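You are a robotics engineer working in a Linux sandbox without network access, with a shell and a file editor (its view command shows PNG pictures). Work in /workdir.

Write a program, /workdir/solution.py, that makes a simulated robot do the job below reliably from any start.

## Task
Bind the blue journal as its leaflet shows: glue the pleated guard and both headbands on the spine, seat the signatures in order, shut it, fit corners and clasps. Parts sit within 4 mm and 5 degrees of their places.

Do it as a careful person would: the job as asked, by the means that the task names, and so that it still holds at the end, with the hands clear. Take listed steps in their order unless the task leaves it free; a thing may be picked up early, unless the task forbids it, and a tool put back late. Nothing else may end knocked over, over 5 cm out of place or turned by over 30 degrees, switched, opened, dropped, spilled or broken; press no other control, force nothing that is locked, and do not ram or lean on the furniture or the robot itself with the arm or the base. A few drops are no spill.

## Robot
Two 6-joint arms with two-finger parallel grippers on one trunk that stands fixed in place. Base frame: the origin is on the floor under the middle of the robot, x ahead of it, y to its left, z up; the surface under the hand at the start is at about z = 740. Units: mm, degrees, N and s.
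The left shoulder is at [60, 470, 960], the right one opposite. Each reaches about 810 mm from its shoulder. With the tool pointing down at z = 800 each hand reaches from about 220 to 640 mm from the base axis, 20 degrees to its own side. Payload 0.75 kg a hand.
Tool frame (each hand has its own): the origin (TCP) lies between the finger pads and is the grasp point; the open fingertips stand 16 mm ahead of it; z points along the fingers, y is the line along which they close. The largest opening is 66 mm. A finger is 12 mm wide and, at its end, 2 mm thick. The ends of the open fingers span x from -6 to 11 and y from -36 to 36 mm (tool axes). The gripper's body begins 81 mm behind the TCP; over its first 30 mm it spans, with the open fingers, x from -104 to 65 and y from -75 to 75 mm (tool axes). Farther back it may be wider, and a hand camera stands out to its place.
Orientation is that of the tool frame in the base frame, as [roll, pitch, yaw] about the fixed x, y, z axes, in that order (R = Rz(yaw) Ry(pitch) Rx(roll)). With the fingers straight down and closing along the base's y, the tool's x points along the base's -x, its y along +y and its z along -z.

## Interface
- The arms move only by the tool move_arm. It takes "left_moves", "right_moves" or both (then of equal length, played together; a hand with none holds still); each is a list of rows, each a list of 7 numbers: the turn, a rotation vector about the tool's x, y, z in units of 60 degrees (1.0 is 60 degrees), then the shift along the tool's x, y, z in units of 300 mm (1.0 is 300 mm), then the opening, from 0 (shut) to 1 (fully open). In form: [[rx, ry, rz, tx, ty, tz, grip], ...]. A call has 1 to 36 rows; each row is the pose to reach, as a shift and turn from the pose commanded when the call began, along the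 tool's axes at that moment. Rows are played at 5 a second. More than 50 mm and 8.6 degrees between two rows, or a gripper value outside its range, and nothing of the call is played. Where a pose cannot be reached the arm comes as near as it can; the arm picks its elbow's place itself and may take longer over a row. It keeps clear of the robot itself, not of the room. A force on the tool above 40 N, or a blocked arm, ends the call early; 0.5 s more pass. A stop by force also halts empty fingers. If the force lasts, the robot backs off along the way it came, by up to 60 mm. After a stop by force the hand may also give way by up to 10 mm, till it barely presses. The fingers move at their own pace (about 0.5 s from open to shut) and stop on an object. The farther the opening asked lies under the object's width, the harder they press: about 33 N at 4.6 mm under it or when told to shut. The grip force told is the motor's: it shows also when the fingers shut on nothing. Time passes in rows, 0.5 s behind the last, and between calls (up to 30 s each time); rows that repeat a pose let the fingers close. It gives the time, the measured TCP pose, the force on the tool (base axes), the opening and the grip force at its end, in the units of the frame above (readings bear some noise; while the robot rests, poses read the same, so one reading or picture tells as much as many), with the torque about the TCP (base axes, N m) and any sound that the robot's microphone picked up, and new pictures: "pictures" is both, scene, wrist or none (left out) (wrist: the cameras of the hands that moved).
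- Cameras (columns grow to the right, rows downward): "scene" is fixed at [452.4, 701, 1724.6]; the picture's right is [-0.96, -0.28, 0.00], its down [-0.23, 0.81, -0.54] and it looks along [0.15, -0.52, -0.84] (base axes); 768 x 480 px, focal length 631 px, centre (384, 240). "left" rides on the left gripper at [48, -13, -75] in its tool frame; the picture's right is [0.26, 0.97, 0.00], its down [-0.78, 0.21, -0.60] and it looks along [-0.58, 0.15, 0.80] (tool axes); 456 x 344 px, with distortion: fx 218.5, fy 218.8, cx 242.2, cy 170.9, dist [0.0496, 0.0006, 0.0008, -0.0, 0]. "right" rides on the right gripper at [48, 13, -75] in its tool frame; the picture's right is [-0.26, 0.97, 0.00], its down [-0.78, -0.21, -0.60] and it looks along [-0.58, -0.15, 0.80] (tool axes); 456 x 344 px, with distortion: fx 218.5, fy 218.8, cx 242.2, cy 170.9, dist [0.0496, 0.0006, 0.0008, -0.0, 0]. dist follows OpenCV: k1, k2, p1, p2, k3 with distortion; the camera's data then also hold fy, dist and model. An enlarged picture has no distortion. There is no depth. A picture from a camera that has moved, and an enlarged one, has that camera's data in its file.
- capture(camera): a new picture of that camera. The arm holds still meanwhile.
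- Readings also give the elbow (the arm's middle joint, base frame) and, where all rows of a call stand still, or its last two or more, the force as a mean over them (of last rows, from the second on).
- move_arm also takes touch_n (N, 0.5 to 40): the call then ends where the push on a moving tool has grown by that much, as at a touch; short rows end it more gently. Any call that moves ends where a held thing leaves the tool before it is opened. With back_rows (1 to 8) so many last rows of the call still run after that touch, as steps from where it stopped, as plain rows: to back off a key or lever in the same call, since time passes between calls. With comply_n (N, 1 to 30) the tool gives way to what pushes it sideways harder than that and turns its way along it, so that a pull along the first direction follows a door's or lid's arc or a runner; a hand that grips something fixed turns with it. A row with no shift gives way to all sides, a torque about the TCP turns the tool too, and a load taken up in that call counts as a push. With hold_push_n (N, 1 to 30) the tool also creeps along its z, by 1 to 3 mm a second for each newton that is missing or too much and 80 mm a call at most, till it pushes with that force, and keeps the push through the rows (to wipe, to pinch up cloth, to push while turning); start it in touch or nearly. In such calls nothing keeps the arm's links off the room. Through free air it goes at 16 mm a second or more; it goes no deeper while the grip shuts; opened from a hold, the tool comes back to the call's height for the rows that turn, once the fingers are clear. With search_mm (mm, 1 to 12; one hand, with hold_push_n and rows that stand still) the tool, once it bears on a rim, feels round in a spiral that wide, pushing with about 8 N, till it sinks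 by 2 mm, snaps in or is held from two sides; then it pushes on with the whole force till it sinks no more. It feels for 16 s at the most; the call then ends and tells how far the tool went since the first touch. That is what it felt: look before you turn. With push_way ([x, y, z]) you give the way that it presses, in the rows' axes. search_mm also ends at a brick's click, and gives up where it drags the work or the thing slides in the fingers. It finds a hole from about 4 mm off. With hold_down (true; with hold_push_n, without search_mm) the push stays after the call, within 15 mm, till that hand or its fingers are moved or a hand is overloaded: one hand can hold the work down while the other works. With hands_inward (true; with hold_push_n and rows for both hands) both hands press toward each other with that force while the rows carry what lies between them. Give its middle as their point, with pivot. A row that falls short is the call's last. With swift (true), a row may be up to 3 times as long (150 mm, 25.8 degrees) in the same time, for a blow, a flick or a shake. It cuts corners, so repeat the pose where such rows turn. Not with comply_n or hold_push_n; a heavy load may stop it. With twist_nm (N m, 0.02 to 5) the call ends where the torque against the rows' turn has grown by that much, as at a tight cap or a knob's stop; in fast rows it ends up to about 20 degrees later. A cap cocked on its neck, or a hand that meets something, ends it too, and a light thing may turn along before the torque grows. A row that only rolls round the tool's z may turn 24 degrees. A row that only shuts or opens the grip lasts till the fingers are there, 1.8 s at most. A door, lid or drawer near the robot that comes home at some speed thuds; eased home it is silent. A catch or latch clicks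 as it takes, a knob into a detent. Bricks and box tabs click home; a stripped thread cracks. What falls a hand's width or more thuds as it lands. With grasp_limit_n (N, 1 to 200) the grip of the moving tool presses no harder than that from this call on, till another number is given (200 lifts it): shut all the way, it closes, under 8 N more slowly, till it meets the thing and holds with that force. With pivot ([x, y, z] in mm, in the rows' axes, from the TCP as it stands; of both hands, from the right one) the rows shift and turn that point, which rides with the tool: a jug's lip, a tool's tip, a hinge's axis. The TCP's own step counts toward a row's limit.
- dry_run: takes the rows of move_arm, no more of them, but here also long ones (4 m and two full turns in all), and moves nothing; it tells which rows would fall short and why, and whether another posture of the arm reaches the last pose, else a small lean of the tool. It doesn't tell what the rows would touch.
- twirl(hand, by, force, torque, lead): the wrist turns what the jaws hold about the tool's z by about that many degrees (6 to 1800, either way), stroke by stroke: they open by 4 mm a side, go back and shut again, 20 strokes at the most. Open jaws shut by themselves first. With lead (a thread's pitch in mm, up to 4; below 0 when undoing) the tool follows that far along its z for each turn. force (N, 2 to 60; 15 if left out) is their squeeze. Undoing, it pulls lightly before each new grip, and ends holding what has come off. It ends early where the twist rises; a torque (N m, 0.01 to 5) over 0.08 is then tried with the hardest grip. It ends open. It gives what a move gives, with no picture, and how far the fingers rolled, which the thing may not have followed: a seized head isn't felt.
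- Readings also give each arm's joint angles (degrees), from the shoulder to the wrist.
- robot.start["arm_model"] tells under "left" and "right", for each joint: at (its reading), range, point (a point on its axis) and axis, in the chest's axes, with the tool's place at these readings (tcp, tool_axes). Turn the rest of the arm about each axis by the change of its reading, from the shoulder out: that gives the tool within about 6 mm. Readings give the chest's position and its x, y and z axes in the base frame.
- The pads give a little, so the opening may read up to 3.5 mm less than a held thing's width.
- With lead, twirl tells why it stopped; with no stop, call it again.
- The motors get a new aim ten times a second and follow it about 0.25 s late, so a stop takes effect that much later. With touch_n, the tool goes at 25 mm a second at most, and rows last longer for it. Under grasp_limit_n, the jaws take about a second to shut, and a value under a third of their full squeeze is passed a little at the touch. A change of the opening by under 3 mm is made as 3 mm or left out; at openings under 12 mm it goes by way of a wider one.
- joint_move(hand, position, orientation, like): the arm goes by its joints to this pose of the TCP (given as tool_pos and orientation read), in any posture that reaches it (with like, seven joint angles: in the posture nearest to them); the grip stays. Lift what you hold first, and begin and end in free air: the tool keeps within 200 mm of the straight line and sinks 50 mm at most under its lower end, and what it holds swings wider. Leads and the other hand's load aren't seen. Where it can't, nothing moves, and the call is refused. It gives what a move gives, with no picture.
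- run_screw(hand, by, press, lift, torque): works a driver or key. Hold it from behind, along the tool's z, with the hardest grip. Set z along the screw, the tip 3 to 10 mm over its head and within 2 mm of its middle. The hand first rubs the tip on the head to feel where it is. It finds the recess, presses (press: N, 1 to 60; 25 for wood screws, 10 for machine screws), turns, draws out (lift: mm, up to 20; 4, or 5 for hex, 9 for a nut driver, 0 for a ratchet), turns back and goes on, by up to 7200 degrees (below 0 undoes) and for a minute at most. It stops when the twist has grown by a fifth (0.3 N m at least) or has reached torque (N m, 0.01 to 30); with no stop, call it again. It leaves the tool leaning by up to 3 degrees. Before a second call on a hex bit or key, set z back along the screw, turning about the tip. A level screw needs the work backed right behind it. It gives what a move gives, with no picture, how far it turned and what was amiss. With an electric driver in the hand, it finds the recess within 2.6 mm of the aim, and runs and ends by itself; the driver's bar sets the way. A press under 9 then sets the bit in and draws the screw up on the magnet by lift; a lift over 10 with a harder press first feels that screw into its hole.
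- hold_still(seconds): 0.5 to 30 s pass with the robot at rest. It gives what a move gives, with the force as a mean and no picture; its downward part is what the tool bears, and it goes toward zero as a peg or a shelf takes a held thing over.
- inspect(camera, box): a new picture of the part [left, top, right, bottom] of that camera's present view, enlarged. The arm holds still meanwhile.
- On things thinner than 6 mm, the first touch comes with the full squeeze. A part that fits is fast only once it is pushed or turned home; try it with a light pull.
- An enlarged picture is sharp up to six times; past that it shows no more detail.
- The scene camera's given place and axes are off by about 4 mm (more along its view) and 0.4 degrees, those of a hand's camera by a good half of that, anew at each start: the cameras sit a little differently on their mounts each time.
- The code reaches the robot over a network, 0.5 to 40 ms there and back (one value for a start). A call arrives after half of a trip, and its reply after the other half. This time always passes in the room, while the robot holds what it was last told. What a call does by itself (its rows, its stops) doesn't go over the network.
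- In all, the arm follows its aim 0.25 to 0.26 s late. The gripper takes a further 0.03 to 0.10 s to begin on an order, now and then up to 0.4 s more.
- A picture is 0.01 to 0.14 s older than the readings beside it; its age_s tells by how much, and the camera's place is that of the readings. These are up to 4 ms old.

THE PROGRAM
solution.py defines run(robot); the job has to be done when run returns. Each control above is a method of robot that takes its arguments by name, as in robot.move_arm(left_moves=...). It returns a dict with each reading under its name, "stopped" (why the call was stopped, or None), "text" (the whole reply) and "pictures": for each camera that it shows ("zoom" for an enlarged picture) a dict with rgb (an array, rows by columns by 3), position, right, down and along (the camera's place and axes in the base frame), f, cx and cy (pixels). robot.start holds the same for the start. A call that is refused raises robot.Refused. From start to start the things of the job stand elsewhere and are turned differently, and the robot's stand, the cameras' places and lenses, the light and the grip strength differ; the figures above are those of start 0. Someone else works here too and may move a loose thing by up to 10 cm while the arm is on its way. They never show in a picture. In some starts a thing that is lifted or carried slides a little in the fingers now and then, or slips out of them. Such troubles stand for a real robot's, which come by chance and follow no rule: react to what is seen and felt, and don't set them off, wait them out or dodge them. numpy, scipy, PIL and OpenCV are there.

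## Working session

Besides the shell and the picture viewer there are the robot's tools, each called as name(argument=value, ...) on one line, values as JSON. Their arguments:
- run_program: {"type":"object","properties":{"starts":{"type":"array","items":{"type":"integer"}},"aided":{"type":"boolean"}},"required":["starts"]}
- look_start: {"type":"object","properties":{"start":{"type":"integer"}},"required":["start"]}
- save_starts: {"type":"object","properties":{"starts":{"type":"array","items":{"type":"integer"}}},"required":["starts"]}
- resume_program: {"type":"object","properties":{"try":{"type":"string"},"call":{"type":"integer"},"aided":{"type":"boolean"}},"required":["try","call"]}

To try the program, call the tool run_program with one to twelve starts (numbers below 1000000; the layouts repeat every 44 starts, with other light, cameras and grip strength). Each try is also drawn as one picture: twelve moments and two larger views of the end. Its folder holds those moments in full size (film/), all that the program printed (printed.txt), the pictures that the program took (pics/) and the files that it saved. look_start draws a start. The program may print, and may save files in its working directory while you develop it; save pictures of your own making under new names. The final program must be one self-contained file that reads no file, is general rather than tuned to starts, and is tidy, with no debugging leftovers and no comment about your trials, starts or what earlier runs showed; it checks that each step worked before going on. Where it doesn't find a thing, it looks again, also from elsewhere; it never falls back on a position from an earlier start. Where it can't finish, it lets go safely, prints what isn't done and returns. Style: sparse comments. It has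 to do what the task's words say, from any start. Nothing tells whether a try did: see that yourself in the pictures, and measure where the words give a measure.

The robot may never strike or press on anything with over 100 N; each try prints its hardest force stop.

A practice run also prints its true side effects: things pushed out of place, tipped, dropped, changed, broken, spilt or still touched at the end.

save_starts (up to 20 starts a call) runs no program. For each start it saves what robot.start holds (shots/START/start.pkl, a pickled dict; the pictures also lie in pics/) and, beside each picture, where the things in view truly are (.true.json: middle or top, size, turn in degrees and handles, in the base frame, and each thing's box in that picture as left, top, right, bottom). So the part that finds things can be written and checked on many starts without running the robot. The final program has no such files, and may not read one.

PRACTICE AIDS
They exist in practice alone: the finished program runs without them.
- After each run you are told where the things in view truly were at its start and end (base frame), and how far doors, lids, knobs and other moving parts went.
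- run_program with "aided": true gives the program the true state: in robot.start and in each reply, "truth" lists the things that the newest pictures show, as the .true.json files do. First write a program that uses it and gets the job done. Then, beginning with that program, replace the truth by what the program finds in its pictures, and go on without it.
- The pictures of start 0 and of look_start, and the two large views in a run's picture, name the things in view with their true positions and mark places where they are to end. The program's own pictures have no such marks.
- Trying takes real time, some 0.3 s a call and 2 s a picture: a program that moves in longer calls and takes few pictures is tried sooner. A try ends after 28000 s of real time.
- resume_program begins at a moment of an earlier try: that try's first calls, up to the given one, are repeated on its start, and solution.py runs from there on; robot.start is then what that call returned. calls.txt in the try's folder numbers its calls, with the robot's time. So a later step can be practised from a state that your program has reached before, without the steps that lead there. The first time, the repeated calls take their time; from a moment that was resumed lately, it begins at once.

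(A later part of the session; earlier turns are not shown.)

run_program(starts=[77,85,121,129,165,173,76,78,80,83,84,87], aided=true)

```text
start 77: the program ran to its end; ended at 1092 s after 946 calls; force stops 0; side effects: none; picture: runs/065_start77/film.png
truly, at the start (base frame, mm): pleated guard middle [310.0, 111.0, 757.0], turned -15.0 degrees; striped headband middle [464.0, -162.0, 756.0], turned -50.0 degrees; striped headband middle [581.0, -146.0, 754.0], turned 44.0 degrees; red tabbed signature middle [442.0, 439.0, 800.0], turned -90.0 degrees; yellow tabbed signature middle [442.0, 363.0, 800.0], turned -90.0 degrees; green tabbed signature middle [442.0, 515.0, 800.0], turned -90.0 degrees; blue tabbed signature middle [442.0, 401.0, 800.0], turned -90.0 degrees; purple tabbed signature middle [442.0, 477.0, 800.0], turned -90.0 degrees; brass corner middle [391.0, -120.0, 776.0], turned -90.0 degrees; brass corner middle [323.0, -120.0, 776.0], turned 90.0 degrees; brass corner middle [391.0, -180.0, 776.0], turned -90.0 degrees; brass corner middle [323.0, -180.0, 776.0], turned 90.0 degrees; brass clasp middle [357.0, -35.0, 760.0], turned -86.0 degrees; brass clasp middle [307.0, -35.0, 760.0], turned -95.0 degrees; case back board middle [452.0, 86.0, 772.0], turned to -0.0 degrees (shut 90.0, open 0.0); blue journal case middle [452.0, 165.0, 772.0], turned -90.0 degrees
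truly, at the end (base frame, mm): pleated guard middle [452.0, 169.0, 783.0], turned 92.0 degrees; striped headband middle [372.0, 166.0, 782.0], turned 92.0 degrees; striped headband middle [532.0, 172.0, 782.0], turned -88.0 degrees; red tabbed signature middle [451.0, 183.0, 829.0], turned -88.0 degrees; yellow tabbed signature middle [452.0, 175.0, 829.0], turned -88.0 degrees; green tabbed signature middle [451.0, 168.0, 829.0], turned -88.0 degrees; blue tabbed signature middle [452.0, 161.0, 829.0], turned -88.0 degrees; purple tabbed signature middle [453.0, 152.0, 829.0], turned -88.0 degrees; brass corner middle [393.0, -119.0, 776.0], turned -90.0 degrees; brass corner middle [324.0, -119.0, 776.0], turned 90.0 degrees; brass corner middle [394.0, -179.0, 776.0], turned -90.0 degrees; brass corner middle [325.0, -179.0, 776.0], turned 90.0 degrees; brass clasp middle [358.0, -34.0, 760.0], turned -86.0 degrees; brass clasp middle [308.0, -34.0, 760.0], turned -95.0 degrees; case front board middle [449.0, 247.0, 772.0], turned to 0.0 degrees (shut 90.0, open 0.0); red journal middle [615.0, -495.0, 801.0], turned -180.0 degrees
truly, parts that move: case back board turns from 90 (shut) to 0 (open) degrees: -0 at the start, -0.1 to -0 on the way, 0 at the end; case front board turns from 90 (shut) to 0 (open) degrees: -0 at the start, -0 to -0 on the way, 0 at the end
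The journal is bound.

start 85: the program ran to its end; ended at 1116 s after 950 calls; force stops 0; side effects: none; picture: runs/065_start85/film.png
truly, at the start (base frame, mm): pleated guard middle [477.0, -70.0, 757.0], turned -88.0 degrees; striped headband middle [597.0, -143.0, 748.0], turned -90.0 degrees; striped headband middle [435.0, -200.0, 756.0], turned -18.0 degrees; red tabbed signature middle [442.0, 389.0, 800.0], turned -90.0 degrees; yellow tabbed signature middle [442.0, 313.0, 800.0], turned -90.0 degrees; green tabbed signature middle [442.0, 465.0, 800.0], turned -90.0 degrees; blue tabbed signature middle [442.0, 351.0, 800.0], turned -90.0 degrees; purple tabbed signature middle [442.0, 427.0, 800.0], turned -90.0 degrees; brass corner middle [392.0, -170.0, 776.0], turned -90.0 degrees; brass corner middle [323.0, -170.0, 776.0], turned 90.0 degrees; brass corner middle [392.0, -230.0, 776.0], turned -90.0 degrees; brass corner middle [323.0, -230.0, 776.0], turned 90.0 degrees; brass clasp middle [357.0, -85.0, 760.0], turned -86.0 degrees; brass clasp middle [307.0, -85.0, 760.0], turned -95.0 degrees; case back board middle [452.0, 36.0, 772.0], turned to -0.0 degrees (shut 90.0, open 0.0); blue journal case middle [452.0, 115.0, 772.0], turned -90.0 degrees
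truly, at the end (base frame, mm): pleated guard middle [453.0, 115.0, 783.0], turned 92.0 degrees; striped headband middle [534.0, 116.0, 782.0], turned -89.0 degrees; striped headband middle [371.0, 113.0, 782.0], turned 91.0 degrees; red tabbed signature middle [452.0, 132.0, 829.0], turned -88.0 degrees; yellow tabbed signature middle [452.0, 122.0, 829.0], turned -88.0 degrees; green tabbed signature middle [452.0, 115.0, 829.0], turned -88.0 degrees; blue tabbed signature middle [452.0, 108.0, 829.0], turned -88.0 degrees; purple tabbed signature middle [453.0, 101.0, 829.0], turned -88.0 degrees; brass corner middle [393.0, -170.0, 776.0], turned -90.0 degrees; brass corner middle [324.0, -170.0, 776.0], turned 90.0 degrees; brass corner middle [393.0, -230.0, 776.0], turned -90.0 degrees; brass corner middle [324.0, -230.0, 776.0], turned 90.0 degrees; brass clasp middle [358.0, -85.0, 760.0], turned -86.0 degrees; brass clasp middle [308.0, -85.0, 760.0], turned -95.0 degrees; nozzle glue bottle middle [518.0, -220.0, 813.0], turned -90.0 degrees; case front board middle [451.0, 194.0, 772.0], turned to 0.0 degrees (shut 90.0, open 0.0)
truly, parts that move: case back board turns from 90 (shut) to 0 (open) degrees: -0 at the start, -0 to -0 on the way, 0 at the end; case front board turns from 90 (shut) to 0 (open) degrees: -0 at the start, -0 to -0 on the way, 0 at the end
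The journal is bound.

start 121: the program ran to its end; ended at 1093 s after 918 calls; force stops 0; side effects: none; picture: runs/065_start121/film.png
truly, at the start (base frame, mm): pleated guard middle [310.0, 111.0, 757.0], turned -15.0 degrees; striped headband middle [581.0, -146.0, 754.0], turned 44.0 degrees; red tabbed signature middle [442.0, 439.0, 800.0], turned -90.0 degrees; yellow tabbed signature middle [442.0, 363.0, 800.0], turned -90.0 degrees; green tabbed signature middle [442.0, 515.0, 800.0], turned -90.0 degrees; blue tabbed signature middle [442.0, 401.0, 800.0], turned -90.0 degrees; purple tabbed signature middle [442.0, 477.0, 800.0], turned -90.0 degrees; brass corner middle [391.0, -120.0, 776.0], turned -90.0 degrees; brass corner middle [323.0, -120.0, 776.0], turned 90.0 degrees; brass corner middle [391.0, -180.0, 776.0], turned -90.0 degrees; brass corner middle [323.0, -180.0, 776.0], turned 90.0 degrees; brass clasp middle [357.0, -35.0, 760.0], turned -86.0 degrees; brass clasp middle [307.0, -35.0, 760.0], turned -95.0 degrees; case back board middle [452.0, 86.0, 772.0], turned to -0.0 degrees (shut 90.0, open 0.0); blue journal case middle [452.0, 165.0, 772.0], turned -90.0 degrees; nozzle glue bottle middle [517.0, -170.0, 813.0], turned -90.0 degrees
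truly, at the end (base frame, mm): pleated guard middle [452.0, 163.0, 783.0], turned 91.0 degrees; striped headband middle [371.0, 162.0, 782.0], turned 91.0 degrees; striped headband middle [533.0, 168.0, 782.0], turned 91.0 degrees; red tabbed signature middle [451.0, 180.0, 829.0], turned -89.0 degrees; yellow tabbed signature middle [452.0, 173.0, 829.0], turned -89.0 degrees; green tabbed signature middle [451.0, 166.0, 829.0], turned -89.0 degrees; blue tabbed signature middle [451.0, 156.0, 829.0], turned -89.0 degrees; purple tabbed signature middle [451.0, 149.0, 829.0], turned -89.0 degrees; brass corner middle [392.0, -122.0, 776.0], turned -90.0 degrees; brass corner middle [323.0, -122.0, 776.0], turned 90.0 degrees; brass corner middle [392.0, -182.0, 776.0], turned -90.0 degrees; brass corner middle [323.0, -182.0, 776.0], turned 90.0 degrees; brass clasp middle [357.0, -37.0, 760.0], turned -86.0 degrees; brass clasp middle [307.0, -37.0, 760.0], turned -95.0 degrees; nozzle glue bottle middle [518.0, -172.0, 813.0], turned -90.0 degrees; case front board middle [450.0, 243.0, 772.0], turned to 0.0 degrees (shut 90.0, open 0.0)
truly, parts that move: case back board turns from 90 (shut) to 0 (open) degrees: -0 at the start, -0 to -0 on the way, 0 at the end; case front board turns from 90 (shut) to 0 (open) degrees: -0 at the start, -0 to -0 on the way, 0 at the end
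The journal is bound.

start 129: the program ran to its end; ended at 976 s after 870 calls; force stops 0; side effects: none; picture: runs/065_start129/film.png
truly, at the start (base frame, mm): pleated guard middle [477.0, -70.0, 757.0], turned -88.0 degrees; striped headband middle [597.0, -143.0, 748.0], turned -90.0 degrees; striped headband middle [435.0, -200.0, 756.0], turned -18.0 degrees; red tabbed signature middle [442.0, 389.0, 800.0], turned -90.0 degrees; yellow tabbed signature middle [442.0, 313.0, 800.0], turned -90.0 degrees; green tabbed signature middle [442.0, 465.0, 800.0], turned -90.0 degrees; blue tabbed signature middle [442.0, 351.0, 800.0], turned -90.0 degrees; purple tabbed signature middle [442.0, 427.0, 800.0], turned -90.0 degrees; brass corner middle [391.0, -170.0, 776.0], turned -90.0 degrees; brass corner middle [323.0, -170.0, 776.0], turned 90.0 degrees; brass corner middle [391.0, -230.0, 776.0], turned -90.0 degrees; brass corner middle [323.0, -230.0, 776.0], turned 90.0 degrees; brass clasp middle [357.0, -85.0, 760.0], turned -86.0 degrees; brass clasp middle [307.0, -85.0, 760.0], turned -95.0 degrees; case front board middle [452.0, 194.0, 772.0], turned to -0.0 degrees (shut 90.0, open 0.0); case back board middle [452.0, 36.0, 772.0], turned to -0.0 degrees (shut 90.0, open 0.0)
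truly, at the end (base frame, mm): pleated guard middle [452.0, 114.0, 783.0], turned -89.0 degrees; striped headband middle [534.0, 117.0, 782.0], turned -90.0 degrees; striped headband middle [371.0, 113.0, 782.0], turned 91.0 degrees; red tabbed signature middle [451.0, 131.0, 829.0], turned -89.0 degrees; yellow tabbed signature middle [451.0, 124.0, 829.0], turned -89.0 degrees; green tabbed signature middle [453.0, 116.0, 829.0], turned -89.0 degrees; blue tabbed signature middle [453.0, 109.0, 829.0], turned -89.0 degrees; purple tabbed signature middle [453.0, 100.0, 829.0], turned -89.0 degrees; brass corner middle [392.0, -171.0, 776.0], turned -90.0 degrees; brass corner middle [323.0, -171.0, 776.0], turned 90.0 degrees; brass corner middle [392.0, -231.0, 776.0], turned -90.0 degrees; brass corner middle [323.0, -231.0, 776.0], turned 90.0 degrees; brass clasp middle [357.0, -86.0, 760.0], turned -86.0 degrees; brass clasp middle [307.0, -86.0, 760.0], turned -95.0 degrees; nozzle glue bottle middle [518.0, -220.0, 813.0], turned -90.0 degrees; case front board middle [450.0, 194.0, 772.0], turned to 0.0 degrees (shut 90.0, open 0.0)
truly, parts that move: case front board turns from 90 (shut) to 0 (open) degrees: -0 at the start, -0 to -0 on the way, 0 at the end; case back board turns from 90 (shut) to 0 (open) degrees: -0 at the start, -0 to -0 on the way, 0 at the end
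The journal is bound.

start 165: the program ran to its end; ended at 994 s after 729 calls; force stops 0; side effects: none; picture: runs/065_start165/film.png
truly, at the start (base frame, mm): pleated guard middle [310.0, 111.0, 757.0], turned -15.0 degrees; striped headband middle [581.0, -146.0, 754.0], turned 44.0 degrees; red tabbed signature middle [442.0, 439.0, 800.0], turned -90.0 degrees; yellow tabbed signature middle [442.0, 363.0, 800.0], turned -90.0 degrees; green tabbed signature middle [442.0, 515.0, 800.0], turned -90.0 degrees; blue tabbed signature middle [442.0, 401.0, 800.0], turned -90.0 degrees; purple tabbed signature middle [442.0, 477.0, 800.0], turned -90.0 degrees; brass corner middle [391.0, -120.0, 776.0], turned -90.0 degrees; brass corner middle [323.0, -120.0, 776.0], turned 90.0 degrees; brass corner middle [391.0, -180.0, 776.0], turned -90.0 degrees; brass corner middle [323.0, -180.0, 776.0], turned 90.0 degrees; brass clasp middle [357.0, -35.0, 760.0], turned -86.0 degrees; brass clasp middle [307.0, -35.0, 760.0], turned -95.0 degrees; case back board middle [452.0, 86.0, 772.0], turned to -0.0 degrees (shut 90.0, open 0.0); nozzle glue bottle middle [517.0, -170.0, 813.0], turned -90.0 degrees; blue journal case middle [452.0, 165.0, 772.0], turned -90.0 degrees
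truly, at the end (base frame, mm): pleated guard middle [310.0, 111.0, 757.0], turned -14.0 degrees; striped headband middle [468.0, -163.0, 756.0], turned -49.0 degrees; striped headband middle [599.0, -159.0, 748.0], turned 52.0 degrees; red tabbed signature middle [443.0, 438.0, 800.0], turned -90.0 degrees; yellow tabbed signature middle [443.0, 362.0, 800.0], turned -90.0 degrees; green tabbed signature middle [442.0, 514.0, 800.0], turned -90.0 degrees; blue tabbed signature middle [443.0, 400.0, 800.0], turned -90.0 degrees; purple tabbed signature middle [443.0, 476.0, 800.0], turned -90.0 degrees; brass corner middle [395.0, -121.0, 776.0], turned -90.0 degrees; brass corner middle [326.0, -121.0, 776.0], turned 90.0 degrees; brass corner middle [395.0, -181.0, 776.0], turned -90.0 degrees; brass corner middle [326.0, -181.0, 776.0], turned 90.0 degrees; brass clasp middle [360.0, -36.0, 760.0], turned -86.0 degrees; brass clasp middle [310.0, -36.0, 760.0], turned -95.0 degrees; nozzle glue bottle middle [521.0, -170.0, 813.0], turned -90.0 degrees; case front board middle [454.0, 243.0, 772.0], turned to -0.0 degrees (shut 90.0, open 0.0)
truly, parts that move: case back board turns from 90 (shut) to 0 (open) degrees: -0 at the start, -0 to -0 on the way, -0 at the end; case front board turns from 90 (shut) to 0 (open) degrees: -0 at the start, -0 to -0 on the way, -0 at the end
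Not done: laying out guard and headbands; the pleated guard; a headband; a headband; the red signature; the yellow signature; the green signature; the blue signature; the purple signature; putting things back

start 173: the program ran to its end; ended at 1012 s after 880 calls; force stops 0; side effects: none; picture: runs/065_start173/film.png
truly, at the start (base frame, mm): pleated guard middle [477.0, -70.0, 757.0], turned -88.0 degrees; striped headband middle [597.0, -143.0, 748.0], turned -90.0 degrees; striped headband middle [435.0, -200.0, 756.0], turned -18.0 degrees; red tabbed signature middle [442.0, 389.0, 800.0], turned -90.0 degrees; yellow tabbed signature middle [442.0, 313.0, 800.0], turned -90.0 degrees; green tabbed signature middle [442.0, 465.0, 800.0], turned -90.0 degrees; blue tabbed signature middle [442.0, 351.0, 800.0], turned -90.0 degrees; purple tabbed signature middle [442.0, 427.0, 800.0], turned -90.0 degrees; brass corner middle [391.0, -170.0, 776.0], turned -90.0 degrees; brass corner middle [323.0, -170.0, 776.0], turned 90.0 degrees; brass corner middle [391.0, -230.0, 776.0], turned -90.0 degrees; brass corner middle [323.0, -230.0, 776.0], turned 90.0 degrees; brass clasp middle [357.0, -85.0, 760.0], turned -86.0 degrees; brass clasp middle [307.0, -85.0, 760.0], turned -95.0 degrees; case front board middle [452.0, 194.0, 772.0], turned to -0.0 degrees (shut 90.0, open 0.0); blue journal case middle [452.0, 115.0, 772.0], turned -90.0 degrees
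truly, at the end (base frame, mm): pleated guard middle [451.0, 112.0, 783.0], turned -89.0 degrees; striped headband middle [532.0, 113.0, 782.0], turned -89.0 degrees; striped headband middle [370.0, 111.0, 782.0], turned 91.0 degrees; red tabbed signature middle [450.0, 126.0, 829.0], turned -89.0 degrees; yellow tabbed signature middle [450.0, 120.0, 829.0], turned -89.0 degrees; green tabbed signature middle [451.0, 114.0, 829.0], turned -89.0 degrees; blue tabbed signature middle [451.0, 107.0, 829.0], turned -89.0 degrees; purple tabbed signature middle [452.0, 100.0, 829.0], turned -89.0 degrees; brass corner middle [392.0, -173.0, 776.0], turned -90.0 degrees; brass corner middle [323.0, -173.0, 776.0], turned 90.0 degrees; brass corner middle [392.0, -233.0, 776.0], turned -90.0 degrees; brass corner middle [323.0, -233.0, 776.0], turned 90.0 degrees; brass clasp middle [357.0, -88.0, 760.0], turned -86.0 degrees; brass clasp middle [307.0, -88.0, 760.0], turned -95.0 degrees; nozzle glue bottle middle [517.0, -222.0, 813.0], turned -90.0 degrees; case front board middle [450.0, 191.0, 772.0], turned to 0.0 degrees (shut 90.0, open 0.0)
truly, parts that move: case front board turns from 90 (shut) to 0 (open) degrees: -0 at the start, -0 to -0 on the way, 0 at the end; case back board turns from 90 (shut) to 0 (open) degrees: -0 at the start, -0.3 to -0 on the way, 0 at the end
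The journal is bound.

start 76: the program ran to its end; ended at 939 s after 842 calls; force stops 0; side effects: none; picture: runs/065_start76/film.png
truly, at the start (base frame, mm): pleated guard middle [477.0, -20.0, 757.0], turned -88.0 degrees; striped headband middle [408.0, -156.0, 756.0], turned 9.0 degrees; striped headband middle [507.0, -116.0, 756.0], turned 45.0 degrees; red tabbed signature middle [442.0, 439.0, 800.0], turned -90.0 degrees; yellow tabbed signature middle [442.0, 363.0, 800.0], turned -90.0 degrees; green tabbed signature middle [442.0, 515.0, 800.0], turned -90.0 degrees; blue tabbed signature middle [442.0, 401.0, 800.0], turned -90.0 degrees; purple tabbed signature middle [442.0, 477.0, 800.0], turned -90.0 degrees; brass corner middle [391.0, -120.0, 776.0], turned -90.0 degrees; brass corner middle [323.0, -120.0, 776.0], turned 90.0 degrees; brass corner middle [391.0, -180.0, 776.0], turned -90.0 degrees; brass corner middle [323.0, -180.0, 776.0], turned 90.0 degrees; brass clasp middle [357.0, -35.0, 760.0], turned -86.0 degrees; brass clasp middle [300.0, -34.0, 756.0], turned -173.0 degrees; case back board middle [452.0, 86.0, 772.0], turned to -0.0 degrees (shut 90.0, open 0.0); nozzle glue bottle middle [517.0, -170.0, 813.0], turned -90.0 degrees
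truly, at the end (base frame, mm): pleated guard middle [451.0, 165.0, 783.0], turned -88.0 degrees; striped headband middle [532.0, 167.0, 782.0], turned 92.0 degrees; striped headband middle [371.0, 161.0, 782.0], turned 92.0 degrees; red tabbed signature middle [450.0, 180.0, 829.0], turned -88.0 degrees; yellow tabbed signature middle [451.0, 172.0, 829.0], turned -88.0 degrees; green tabbed signature middle [451.0, 165.0, 829.0], turned -88.0 degrees; blue tabbed signature middle [451.0, 158.0, 829.0], turned -88.0 degrees; purple tabbed signature middle [451.0, 151.0, 829.0], turned -88.0 degrees; brass corner middle [391.0, -121.0, 776.0], turned -90.0 degrees; brass corner middle [322.0, -121.0, 776.0], turned 90.0 degrees; brass corner middle [392.0, -181.0, 776.0], turned -90.0 degrees; brass corner middle [323.0, -181.0, 776.0], turned 90.0 degrees; brass clasp middle [357.0, -36.0, 760.0], turned -86.0 degrees; brass clasp middle [452.0, -176.0, 760.0], turned -120.0 degrees; case front board middle [448.0, 244.0, 772.0], turned to 0.0 degrees (shut 90.0, open 0.0); blue journal case middle [451.0, 165.0, 772.0], turned -88.0 degrees
truly, parts that move: case back board turns from 90 (shut) to 0 (open) degrees: -0 at the start, -0 to -0 on the way, 0 at the end; case front board turns from 90 (shut) to 0 (open) degrees: -0 at the start, -0 to -0 on the way, 0 at the end
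The journal is bound.

start 78: the program ran to its end; ended at 976 s after 860 calls; force stops 0; side effects: none; picture: runs/065_start78/film.png
truly, at the start (base frame, mm): pleated guard middle [477.0, -120.0, 757.0], turned -88.0 degrees; striped headband middle [282.0, -331.0, 748.0], turned -45.0 degrees; striped headband middle [571.0, -257.0, 756.0], turned 14.0 degrees; red tabbed signature middle [442.0, 339.0, 800.0], turned -90.0 degrees; yellow tabbed signature middle [442.0, 263.0, 800.0], turned -90.0 degrees; green tabbed signature middle [442.0, 415.0, 800.0], turned -90.0 degrees; blue tabbed signature middle [442.0, 301.0, 800.0], turned -90.0 degrees; purple tabbed signature middle [442.0, 377.0, 800.0], turned -90.0 degrees; brass corner middle [392.0, -220.0, 776.0], turned -90.0 degrees; brass corner middle [323.0, -220.0, 776.0], turned 90.0 degrees; brass corner middle [392.0, -280.0, 776.0], turned -90.0 degrees; brass corner middle [323.0, -280.0, 776.0], turned 90.0 degrees; brass clasp middle [357.0, -135.0, 760.0], turned -86.0 degrees; brass clasp middle [307.0, -135.0, 760.0], turned -95.0 degrees; case front board middle [452.0, 144.0, 772.0], turned to -0.0 degrees (shut 90.0, open 0.0); case back board middle [452.0, -14.0, 772.0], turned to -0.0 degrees (shut 90.0, open 0.0)
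truly, at the end (base frame, mm): pleated guard middle [452.0, 60.0, 783.0], turned -88.0 degrees; striped headband middle [534.0, 62.0, 782.0], turned 92.0 degrees; striped headband middle [373.0, 58.0, 782.0], turned 92.0 degrees; red tabbed signature middle [451.0, 76.0, 829.0], turned -88.0 degrees; yellow tabbed signature middle [451.0, 67.0, 829.0], turned -88.0 degrees; green tabbed signature middle [453.0, 60.0, 829.0], turned -88.0 degrees; blue tabbed signature middle [452.0, 53.0, 829.0], turned -88.0 degrees; purple tabbed signature middle [453.0, 47.0, 829.0], turned -88.0 degrees; brass corner middle [393.0, -223.0, 776.0], turned -90.0 degrees; brass corner middle [324.0, -223.0, 776.0], turned 90.0 degrees; brass corner middle [393.0, -283.0, 776.0], turned -90.0 degrees; brass corner middle [324.0, -283.0, 776.0], turned 90.0 degrees; brass clasp middle [358.0, -138.0, 760.0], turned -86.0 degrees; brass clasp middle [308.0, -138.0, 760.0], turned -95.0 degrees; case front board middle [450.0, 139.0, 772.0], turned to 0.0 degrees (shut 90.0, open 0.0); black collar middle [545.0, -515.0, 746.0], turned -90.0 degrees
truly, parts that move: case front board turns from 90 (shut) to 0 (open) degrees: -0 at the start, -0 to -0 on the way, 0 at the end; case back board turns from 90 (shut) to 0 (open) degrees: -0 at the start, -0 to -0 on the way, 0 at the end
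The journal is bound.

start 80: the program ran to its end; ended at 943 s after 793 calls; force stops 0; side effects: none; picture: runs/065_start80/film.png
truly, at the start (base frame, mm): pleated guard middle [527.0, -120.0, 757.0], turned -88.0 degrees; striped headband middle [514.0, -264.0, 756.0], turned -107.0 degrees; striped headband middle [326.0, -291.0, 752.0], turned 176.0 degrees; red tabbed signature middle [492.0, 339.0, 800.0], turned -90.0 degrees; yellow tabbed signature middle [492.0, 263.0, 800.0], turned -90.0 degrees; green tabbed signature middle [492.0, 415.0, 800.0], turned -90.0 degrees; blue tabbed signature middle [492.0, 301.0, 800.0], turned -90.0 degrees; purple tabbed signature middle [492.0, 377.0, 800.0], turned -90.0 degrees; brass corner middle [442.0, -220.0, 776.0], turned -90.0 degrees; brass corner middle [373.0, -220.0, 776.0], turned 90.0 degrees; brass corner middle [442.0, -280.0, 776.0], turned -90.0 degrees; brass corner middle [373.0, -280.0, 776.0], turned 90.0 degrees; brass clasp middle [407.0, -135.0, 760.0], turned -86.0 degrees; brass clasp middle [357.0, -135.0, 760.0], turned -95.0 degrees; case back board middle [502.0, -14.0, 772.0], turned to -0.0 degrees (shut 90.0, open 0.0); case front board middle [502.0, 144.0, 772.0], turned to -0.0 degrees (shut 90.0, open 0.0)
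truly, at the end (base frame, mm): pleated guard middle [504.0, 64.0, 783.0], turned -89.0 degrees; striped headband middle [585.0, 66.0, 782.0], turned 91.0 degrees; striped headband middle [423.0, 63.0, 782.0], turned 91.0 degrees; red tabbed signature middle [503.0, 81.0, 829.0], turned -89.0 degrees; yellow tabbed signature middle [503.0, 72.0, 829.0], turned -89.0 degrees; green tabbed signature middle [504.0, 66.0, 829.0], turned -89.0 degrees; blue tabbed signature middle [492.0, 302.0, 800.0], turned -90.0 degrees; purple tabbed signature middle [491.0, 374.0, 800.0], turned -90.0 degrees; brass corner middle [442.0, -221.0, 776.0], turned -90.0 degrees; brass corner middle [373.0, -221.0, 776.0], turned 90.0 degrees; brass corner middle [442.0, -281.0, 776.0], turned -90.0 degrees; brass corner middle [373.0, -281.0, 776.0], turned 90.0 degrees; brass clasp middle [407.0, -136.0, 760.0], turned -86.0 degrees; brass clasp middle [357.0, -136.0, 760.0], turned -95.0 degrees; nozzle glue bottle middle [568.0, -270.0, 813.0], turned -90.0 degrees; case front board middle [502.0, 144.0, 772.0], turned to 0.0 degrees (shut 90.0, open 0.0)
truly, parts that move: case back board turns from 90 (shut) to 0 (open) degrees: -0 at the start, -0 to -0 on the way, -0 at the end; case front board turns from 90 (shut) to 0 (open) degrees: -0 at the start, -0 to -0 on the way, 0 at the end
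Not done: the green signature; the blue signature; the purple signature

start 83: the program ran to its end; ended at 961 s after 869 calls; force stops 0; side effects: none; picture: runs/065_start83/film.png
truly, at the start (base frame, mm): pleated guard middle [527.0, -170.0, 757.0], turned -88.0 degrees; striped headband middle [440.0, -383.0, 753.0], turned 71.0 degrees; striped headband middle [505.0, -297.0, 756.0], turned 66.0 degrees; red tabbed signature middle [492.0, 289.0, 800.0], turned -90.0 degrees; yellow tabbed signature middle [492.0, 213.0, 800.0], turned -90.0 degrees; green tabbed signature middle [492.0, 365.0, 800.0], turned -90.0 degrees; blue tabbed signature middle [492.0, 251.0, 800.0], turned -90.0 degrees; purple tabbed signature middle [492.0, 327.0, 800.0], turned -90.0 degrees; brass corner middle [441.0, -270.0, 776.0], turned -90.0 degrees; brass corner middle [373.0, -270.0, 776.0], turned 90.0 degrees; brass corner middle [441.0, -330.0, 776.0], turned -90.0 degrees; brass corner middle [373.0, -330.0, 776.0], turned 90.0 degrees; brass clasp middle [407.0, -185.0, 760.0], turned -86.0 degrees; brass clasp middle [357.0, -185.0, 760.0], turned -95.0 degrees; nozzle glue bottle middle [567.0, -320.0, 813.0], turned -90.0 degrees; case back board middle [502.0, -64.0, 772.0], turned to -0.0 degrees (shut 90.0, open 0.0)
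truly, at the end (base frame, mm): pleated guard middle [500.0, 18.0, 783.0], turned -90.0 degrees; striped headband middle [420.0, 19.0, 782.0], turned -90.0 degrees; striped headband middle [582.0, 20.0, 782.0], turned 90.0 degrees; red tabbed signature middle [500.0, 35.0, 829.0], turned -90.0 degrees; yellow tabbed signature middle [500.0, 28.0, 829.0], turned -90.0 degrees; green tabbed signature middle [500.0, 20.0, 829.0], turned -90.0 degrees; blue tabbed signature middle [501.0, 13.0, 829.0], turned -90.0 degrees; purple tabbed signature middle [501.0, 4.0, 829.0], turned -90.0 degrees; brass corner middle [441.0, -270.0, 776.0], turned -91.0 degrees; brass corner middle [373.0, -269.0, 776.0], turned 90.0 degrees; brass corner middle [442.0, -329.0, 776.0], turned -90.0 degrees; brass corner middle [373.0, -329.0, 776.0], turned 90.0 degrees; brass clasp middle [407.0, -184.0, 760.0], turned -86.0 degrees; brass clasp middle [357.0, -184.0, 760.0], turned -95.0 degrees; nozzle glue bottle middle [567.0, -319.0, 813.0], turned -90.0 degrees; case front board middle [500.0, 98.0, 772.0], turned to 0.0 degrees (shut 90.0, open 0.0)
truly, parts that move: case back board turns from 90 (shut) to 0 (open) degrees: -0 at the start, -0 to -0 on the way, 0 at the end; case front board turns from 90 (shut) to 0 (open) degrees: -0 at the start, -0 to -0 on the way, 0 at the end
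The journal is bound.

start 84: the program ran to its end; ended at 1011 s after 891 calls; force stops 0; side effects: none; picture: runs/065_start84/film.png
truly, at the start (base frame, mm): pleated guard middle [577.0, -70.0, 757.0], turned -88.0 degrees; striped headband middle [443.0, -273.0, 756.0], turned -7.0 degrees; striped headband middle [569.0, -182.0, 756.0], turned 24.0 degrees; red tabbed signature middle [542.0, 389.0, 800.0], turned -90.0 degrees; yellow tabbed signature middle [542.0, 313.0, 800.0], turned -90.0 degrees; green tabbed signature middle [542.0, 465.0, 800.0], turned -90.0 degrees; blue tabbed signature middle [542.0, 351.0, 800.0], turned -90.0 degrees; purple tabbed signature middle [542.0, 427.0, 800.0], turned -90.0 degrees; brass corner middle [491.0, -170.0, 776.0], turned -90.0 degrees; brass corner middle [423.0, -170.0, 776.0], turned 90.0 degrees; brass corner middle [491.0, -230.0, 776.0], turned -90.0 degrees; brass corner middle [423.0, -230.0, 776.0], turned 90.0 degrees; brass clasp middle [457.0, -85.0, 760.0], turned -86.0 degrees; brass clasp middle [407.0, -85.0, 760.0], turned -95.0 degrees; case back board middle [552.0, 36.0, 772.0], turned to -0.0 degrees (shut 90.0, open 0.0); nozzle glue bottle middle [617.0, -220.0, 813.0], turned -90.0 degrees
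truly, at the end (base frame, mm): pleated guard middle [557.0, 116.0, 783.0], turned -90.0 degrees; striped headband middle [476.0, 116.0, 782.0], turned 90.0 degrees; striped headband middle [638.0, 115.0, 782.0], turned 90.0 degrees; red tabbed signature middle [558.0, 132.0, 829.0], turned -90.0 degrees; yellow tabbed signature middle [557.0, 125.0, 829.0], turned -90.0 degrees; green tabbed signature middle [557.0, 115.0, 829.0], turned -90.0 degrees; blue tabbed signature middle [556.0, 109.0, 829.0], turned -90.0 degrees; purple tabbed signature middle [557.0, 101.0, 829.0], turned -90.0 degrees; brass corner middle [494.0, -172.0, 776.0], turned -90.0 degrees; brass corner middle [425.0, -172.0, 776.0], turned 90.0 degrees; brass corner middle [494.0, -232.0, 776.0], turned -90.0 degrees; brass corner middle [425.0, -232.0, 776.0], turned 90.0 degrees; brass clasp middle [459.0, -87.0, 760.0], turned -86.0 degrees; brass clasp middle [409.0, -87.0, 760.0], turned -95.0 degrees; case front board middle [558.0, 195.0, 772.0], turned to 0.0 degrees (shut 90.0, open 0.0); blue journal case middle [558.0, 116.0, 772.0], turned -90.0 degrees
truly, parts that move: case back board turns from 90 (shut) to 0 (open) degrees: -0 at the start, -0 to -0 on the way, 0 at the end; case front board turns from 90 (shut) to 0 (open) degrees: -0 at the start, -0 to -0 on the way, 0 at the end
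The journal is bound.

start 87: the program ran to its end; ended at 572 s after 372 calls; force stops 0; side effects: none; picture: runs/065_start87/film.png
truly, at the start (base frame, mm): pleated guard middle [295.0, 152.0, 757.0], turned -164.0 degrees; striped headband middle [585.0, -141.0, 748.0], turned -77.0 degrees; striped headband middle [513.0, -100.0, 756.0], turned -17.0 degrees; red tabbed signature middle [442.0, 439.0, 800.0], turned -90.0 degrees; yellow tabbed signature middle [442.0, 363.0, 800.0], turned -90.0 degrees; green tabbed signature middle [442.0, 515.0, 800.0], turned -90.0 degrees; blue tabbed signature middle [442.0, 401.0, 800.0], turned -90.0 degrees; purple tabbed signature middle [442.0, 477.0, 800.0], turned -90.0 degrees; brass corner middle [392.0, -120.0, 776.0], turned -90.0 degrees; brass corner middle [323.0, -120.0, 776.0], turned 90.0 degrees; brass corner middle [392.0, -180.0, 776.0], turned -90.0 degrees; brass corner middle [323.0, -180.0, 776.0], turned 90.0 degrees; brass clasp middle [440.0, -35.0, 760.0], turned 111.0 degrees; brass clasp middle [567.0, -54.0, 756.0], turned -148.0 degrees; case back board middle [452.0, 86.0, 772.0], turned to -0.0 degrees (shut 90.0, open 0.0); nozzle glue bottle middle [517.0, -170.0, 813.0], turned -90.0 degrees
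truly, at the end (base frame, mm): pleated guard middle [296.0, 153.0, 757.0], turned -165.0 degrees; striped headband middle [585.0, -141.0, 748.0], turned -77.0 degrees; striped headband middle [514.0, -100.0, 756.0], turned -17.0 degrees; red tabbed signature middle [444.0, 437.0, 800.0], turned -90.0 degrees; yellow tabbed signature middle [444.0, 361.0, 800.0], turned -90.0 degrees; green tabbed signature middle [445.0, 513.0, 800.0], turned -90.0 degrees; blue tabbed signature middle [444.0, 399.0, 800.0], turned -90.0 degrees; purple tabbed signature middle [444.0, 475.0, 800.0], turned -90.0 degrees; brass corner middle [324.0, -119.0, 776.0], turned 90.0 degrees; brass corner middle [324.0, -179.0, 776.0], turned 90.0 degrees; brass clasp middle [441.0, -35.0, 760.0], turned 111.0 degrees; brass clasp middle [355.0, -43.0, 760.0], turned -91.0 degrees; nozzle glue bottle middle [518.0, -170.0, 813.0], turned -90.0 degrees; case front board middle [453.0, 244.0, 772.0], turned to -0.0 degrees (shut 90.0, open 0.0); blue journal case middle [453.0, 165.0, 772.0], turned -90.0 degrees; binding board middle [433.0, 165.0, 767.0], turned -90.0 degrees
truly, parts that move: case back board turns from 90 (shut) to 0 (open) degrees: -0 at the start, -0 to -0 on the way, -0 at the end; case front board turns from 90 (shut) to 0 (open) degrees: -0 at the start, -0 to -0 on the way, -0 at the end
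Not done: laying out guard and headbands; the pleated guard; a headband; a headband; the red signature; the yellow signature; the green signature; the blue signature; the purple signature
```

```bash
cd /workdir; cat lg; for s in 165 87 80; do echo "--- $s"; grep -nE '^==|Trouble|  at ' runs/065_start$s/log.txt | cut -c1-200 | head -60; done
```

```text
#!/bin/bash
# lg START [grep-regex] [width] [from-regex] [to-regex]: the newest log of that start
d=$(ls -d /workdir/runs/*_start$1 | tail -1); sed -n "/${4:-.}/,/${5:-ZZZZ}/p" $d/log.txt | grep -vE '^  >> [0-9]+ [a-z_]+  stops so far' | sed -E 's/ ?\(the readings are from.*//; s/; the commanded pose.*//; s/-0\.0/0/g; s/([ [])0\.0/\10/g; s/\.00\b//g' | grep -E "${2:-.}" | cut -c1-${3:-200}
--- 165
1:== 0 finding the binding board call 0 clock 0 cpu 0
7:== 1 tidying the parts call 19 clock 14 cpu 3
32:Trouble: the binding board is not where it was
40:Trouble: the pleated guard cannot be set down there
68:Trouble: the pleated guard cannot be set down there
72:== 2 laying out guard and headbands call 168 clock 229 cpu 48
97:  at set_down:1669 < put_away:1907 < station:1853 < lay_out:1888
98:Trouble: the pleated guard cannot be set down there
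101:== 2 laying out guard and headbands call 235 clock 323 cpu 64
128:  at set_down:1669 < put_away:1907 < station:1853 < lay_out:1888
129:Trouble: the pleated guard cannot be set down there
132:== 2 laying out guard and headbands call 306 clock 413 cpu 81
158:  at set_down:1669 < put_away:1907 < station:1853 < lay_out:1888
159:Trouble: the pleated guard cannot be set down there
162:== 2 laying out guard and headbands call 374 clock 509 cpu 100
189:  at set_down:1669 < put_away:1907 < station:1853 < lay_out:1888
190:Trouble: the pleated guard cannot be set down there
193:== 2 laying out guard and headbands call 443 clock 608 cpu 120
217:  at set_down:1669 < put_away:1907 < station:1853 < lay_out:1888
218:Trouble: the pleated guard cannot be set down there
246:Trouble: the pleated guard cannot be set down there
275:Trouble: the pleated guard cannot be set down there
302:Trouble: the pleated guard cannot be set down there
307:== end clock 994 cpu 187
--- 87
1:== 0 finding the binding board call 0 clock 0 cpu 1
7:== 1 tidying the parts call 19 clock 13 cpu 3
34:== 2 laying out guard and headbands call 73 clock 100 cpu 33
62:  at need:1405 < lay_out:1890
63:Trouble: a pleated guard is not to be found
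66:== 2 laying out guard and headbands call 158 clock 228 cpu 50
85:  at need:1405 < lay_out:1890
86:Trouble: a pleated guard is not to be found
89:== 2 laying out guard and headbands call 201 clock 299 cpu 64
108:  at need:1405 < lay_out:1890
109:Trouble: a pleated guard is not to be found
112:== 2 laying out guard and headbands call 244 clock 370 cpu 80
131:  at need:1405 < lay_out:1890
132:Trouble: a pleated guard is not to be found
135:== 2 laying out guard and headbands call 287 clock 443 cpu 97
154:  at need:1405 < lay_out:1890
155:Trouble: a pleated guard is not to be found
166:== end clock 572 cpu 115
--- 80
1:== 0 finding the binding board call 0 clock 0 cpu 1
7:== 1 tidying the parts call 19 clock 13 cpu 3
32:== 2 laying out guard and headbands call 67 clock 82 cpu 20
58:== 3 the pleated guard call 137 clock 191 cpu 44
92:== 4 a headband call 330 clock 401 cpu 63
129:== 5 a headband call 493 clock 595 cpu 82
144:== 6 the red signature call 544 clock 649 cpu 88
158:== 7 the yellow signature call 598 clock 710 cpu 92
172:== 8 the green signature call 649 clock 759 cpu 97
178:  at check:758 < send:744 < step:823 < settle:833 < bring:1613 < seat:2095
179:Trouble: the green signature slipped from the fingers
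181:Trouble: the left arm was stopped: stopped in row 1 (left hand): the held thing left the tool; the commanded pose is now the measured one
185:== 8 the green signature call 692 clock 810 cpu 101
188:  at see:1519 < reach_for:1553 < take:1532 < seat:2091
189:Trouble: the green signature is not where it was
192:== 8 the green signature call 710 clock 835 cpu 105
195:  at see:1519 < reach_for:1553 < take:1532 < seat:2091
196:Trouble: the green signature is not where it was
199:== 8 the green signature call 728 clock 858 cpu 108
202:  at see:1519 < reach_for:1553 < take:1532 < seat:2091
203:Trouble: the green signature is not where it was
215:== end clock 943 cpu 115
```

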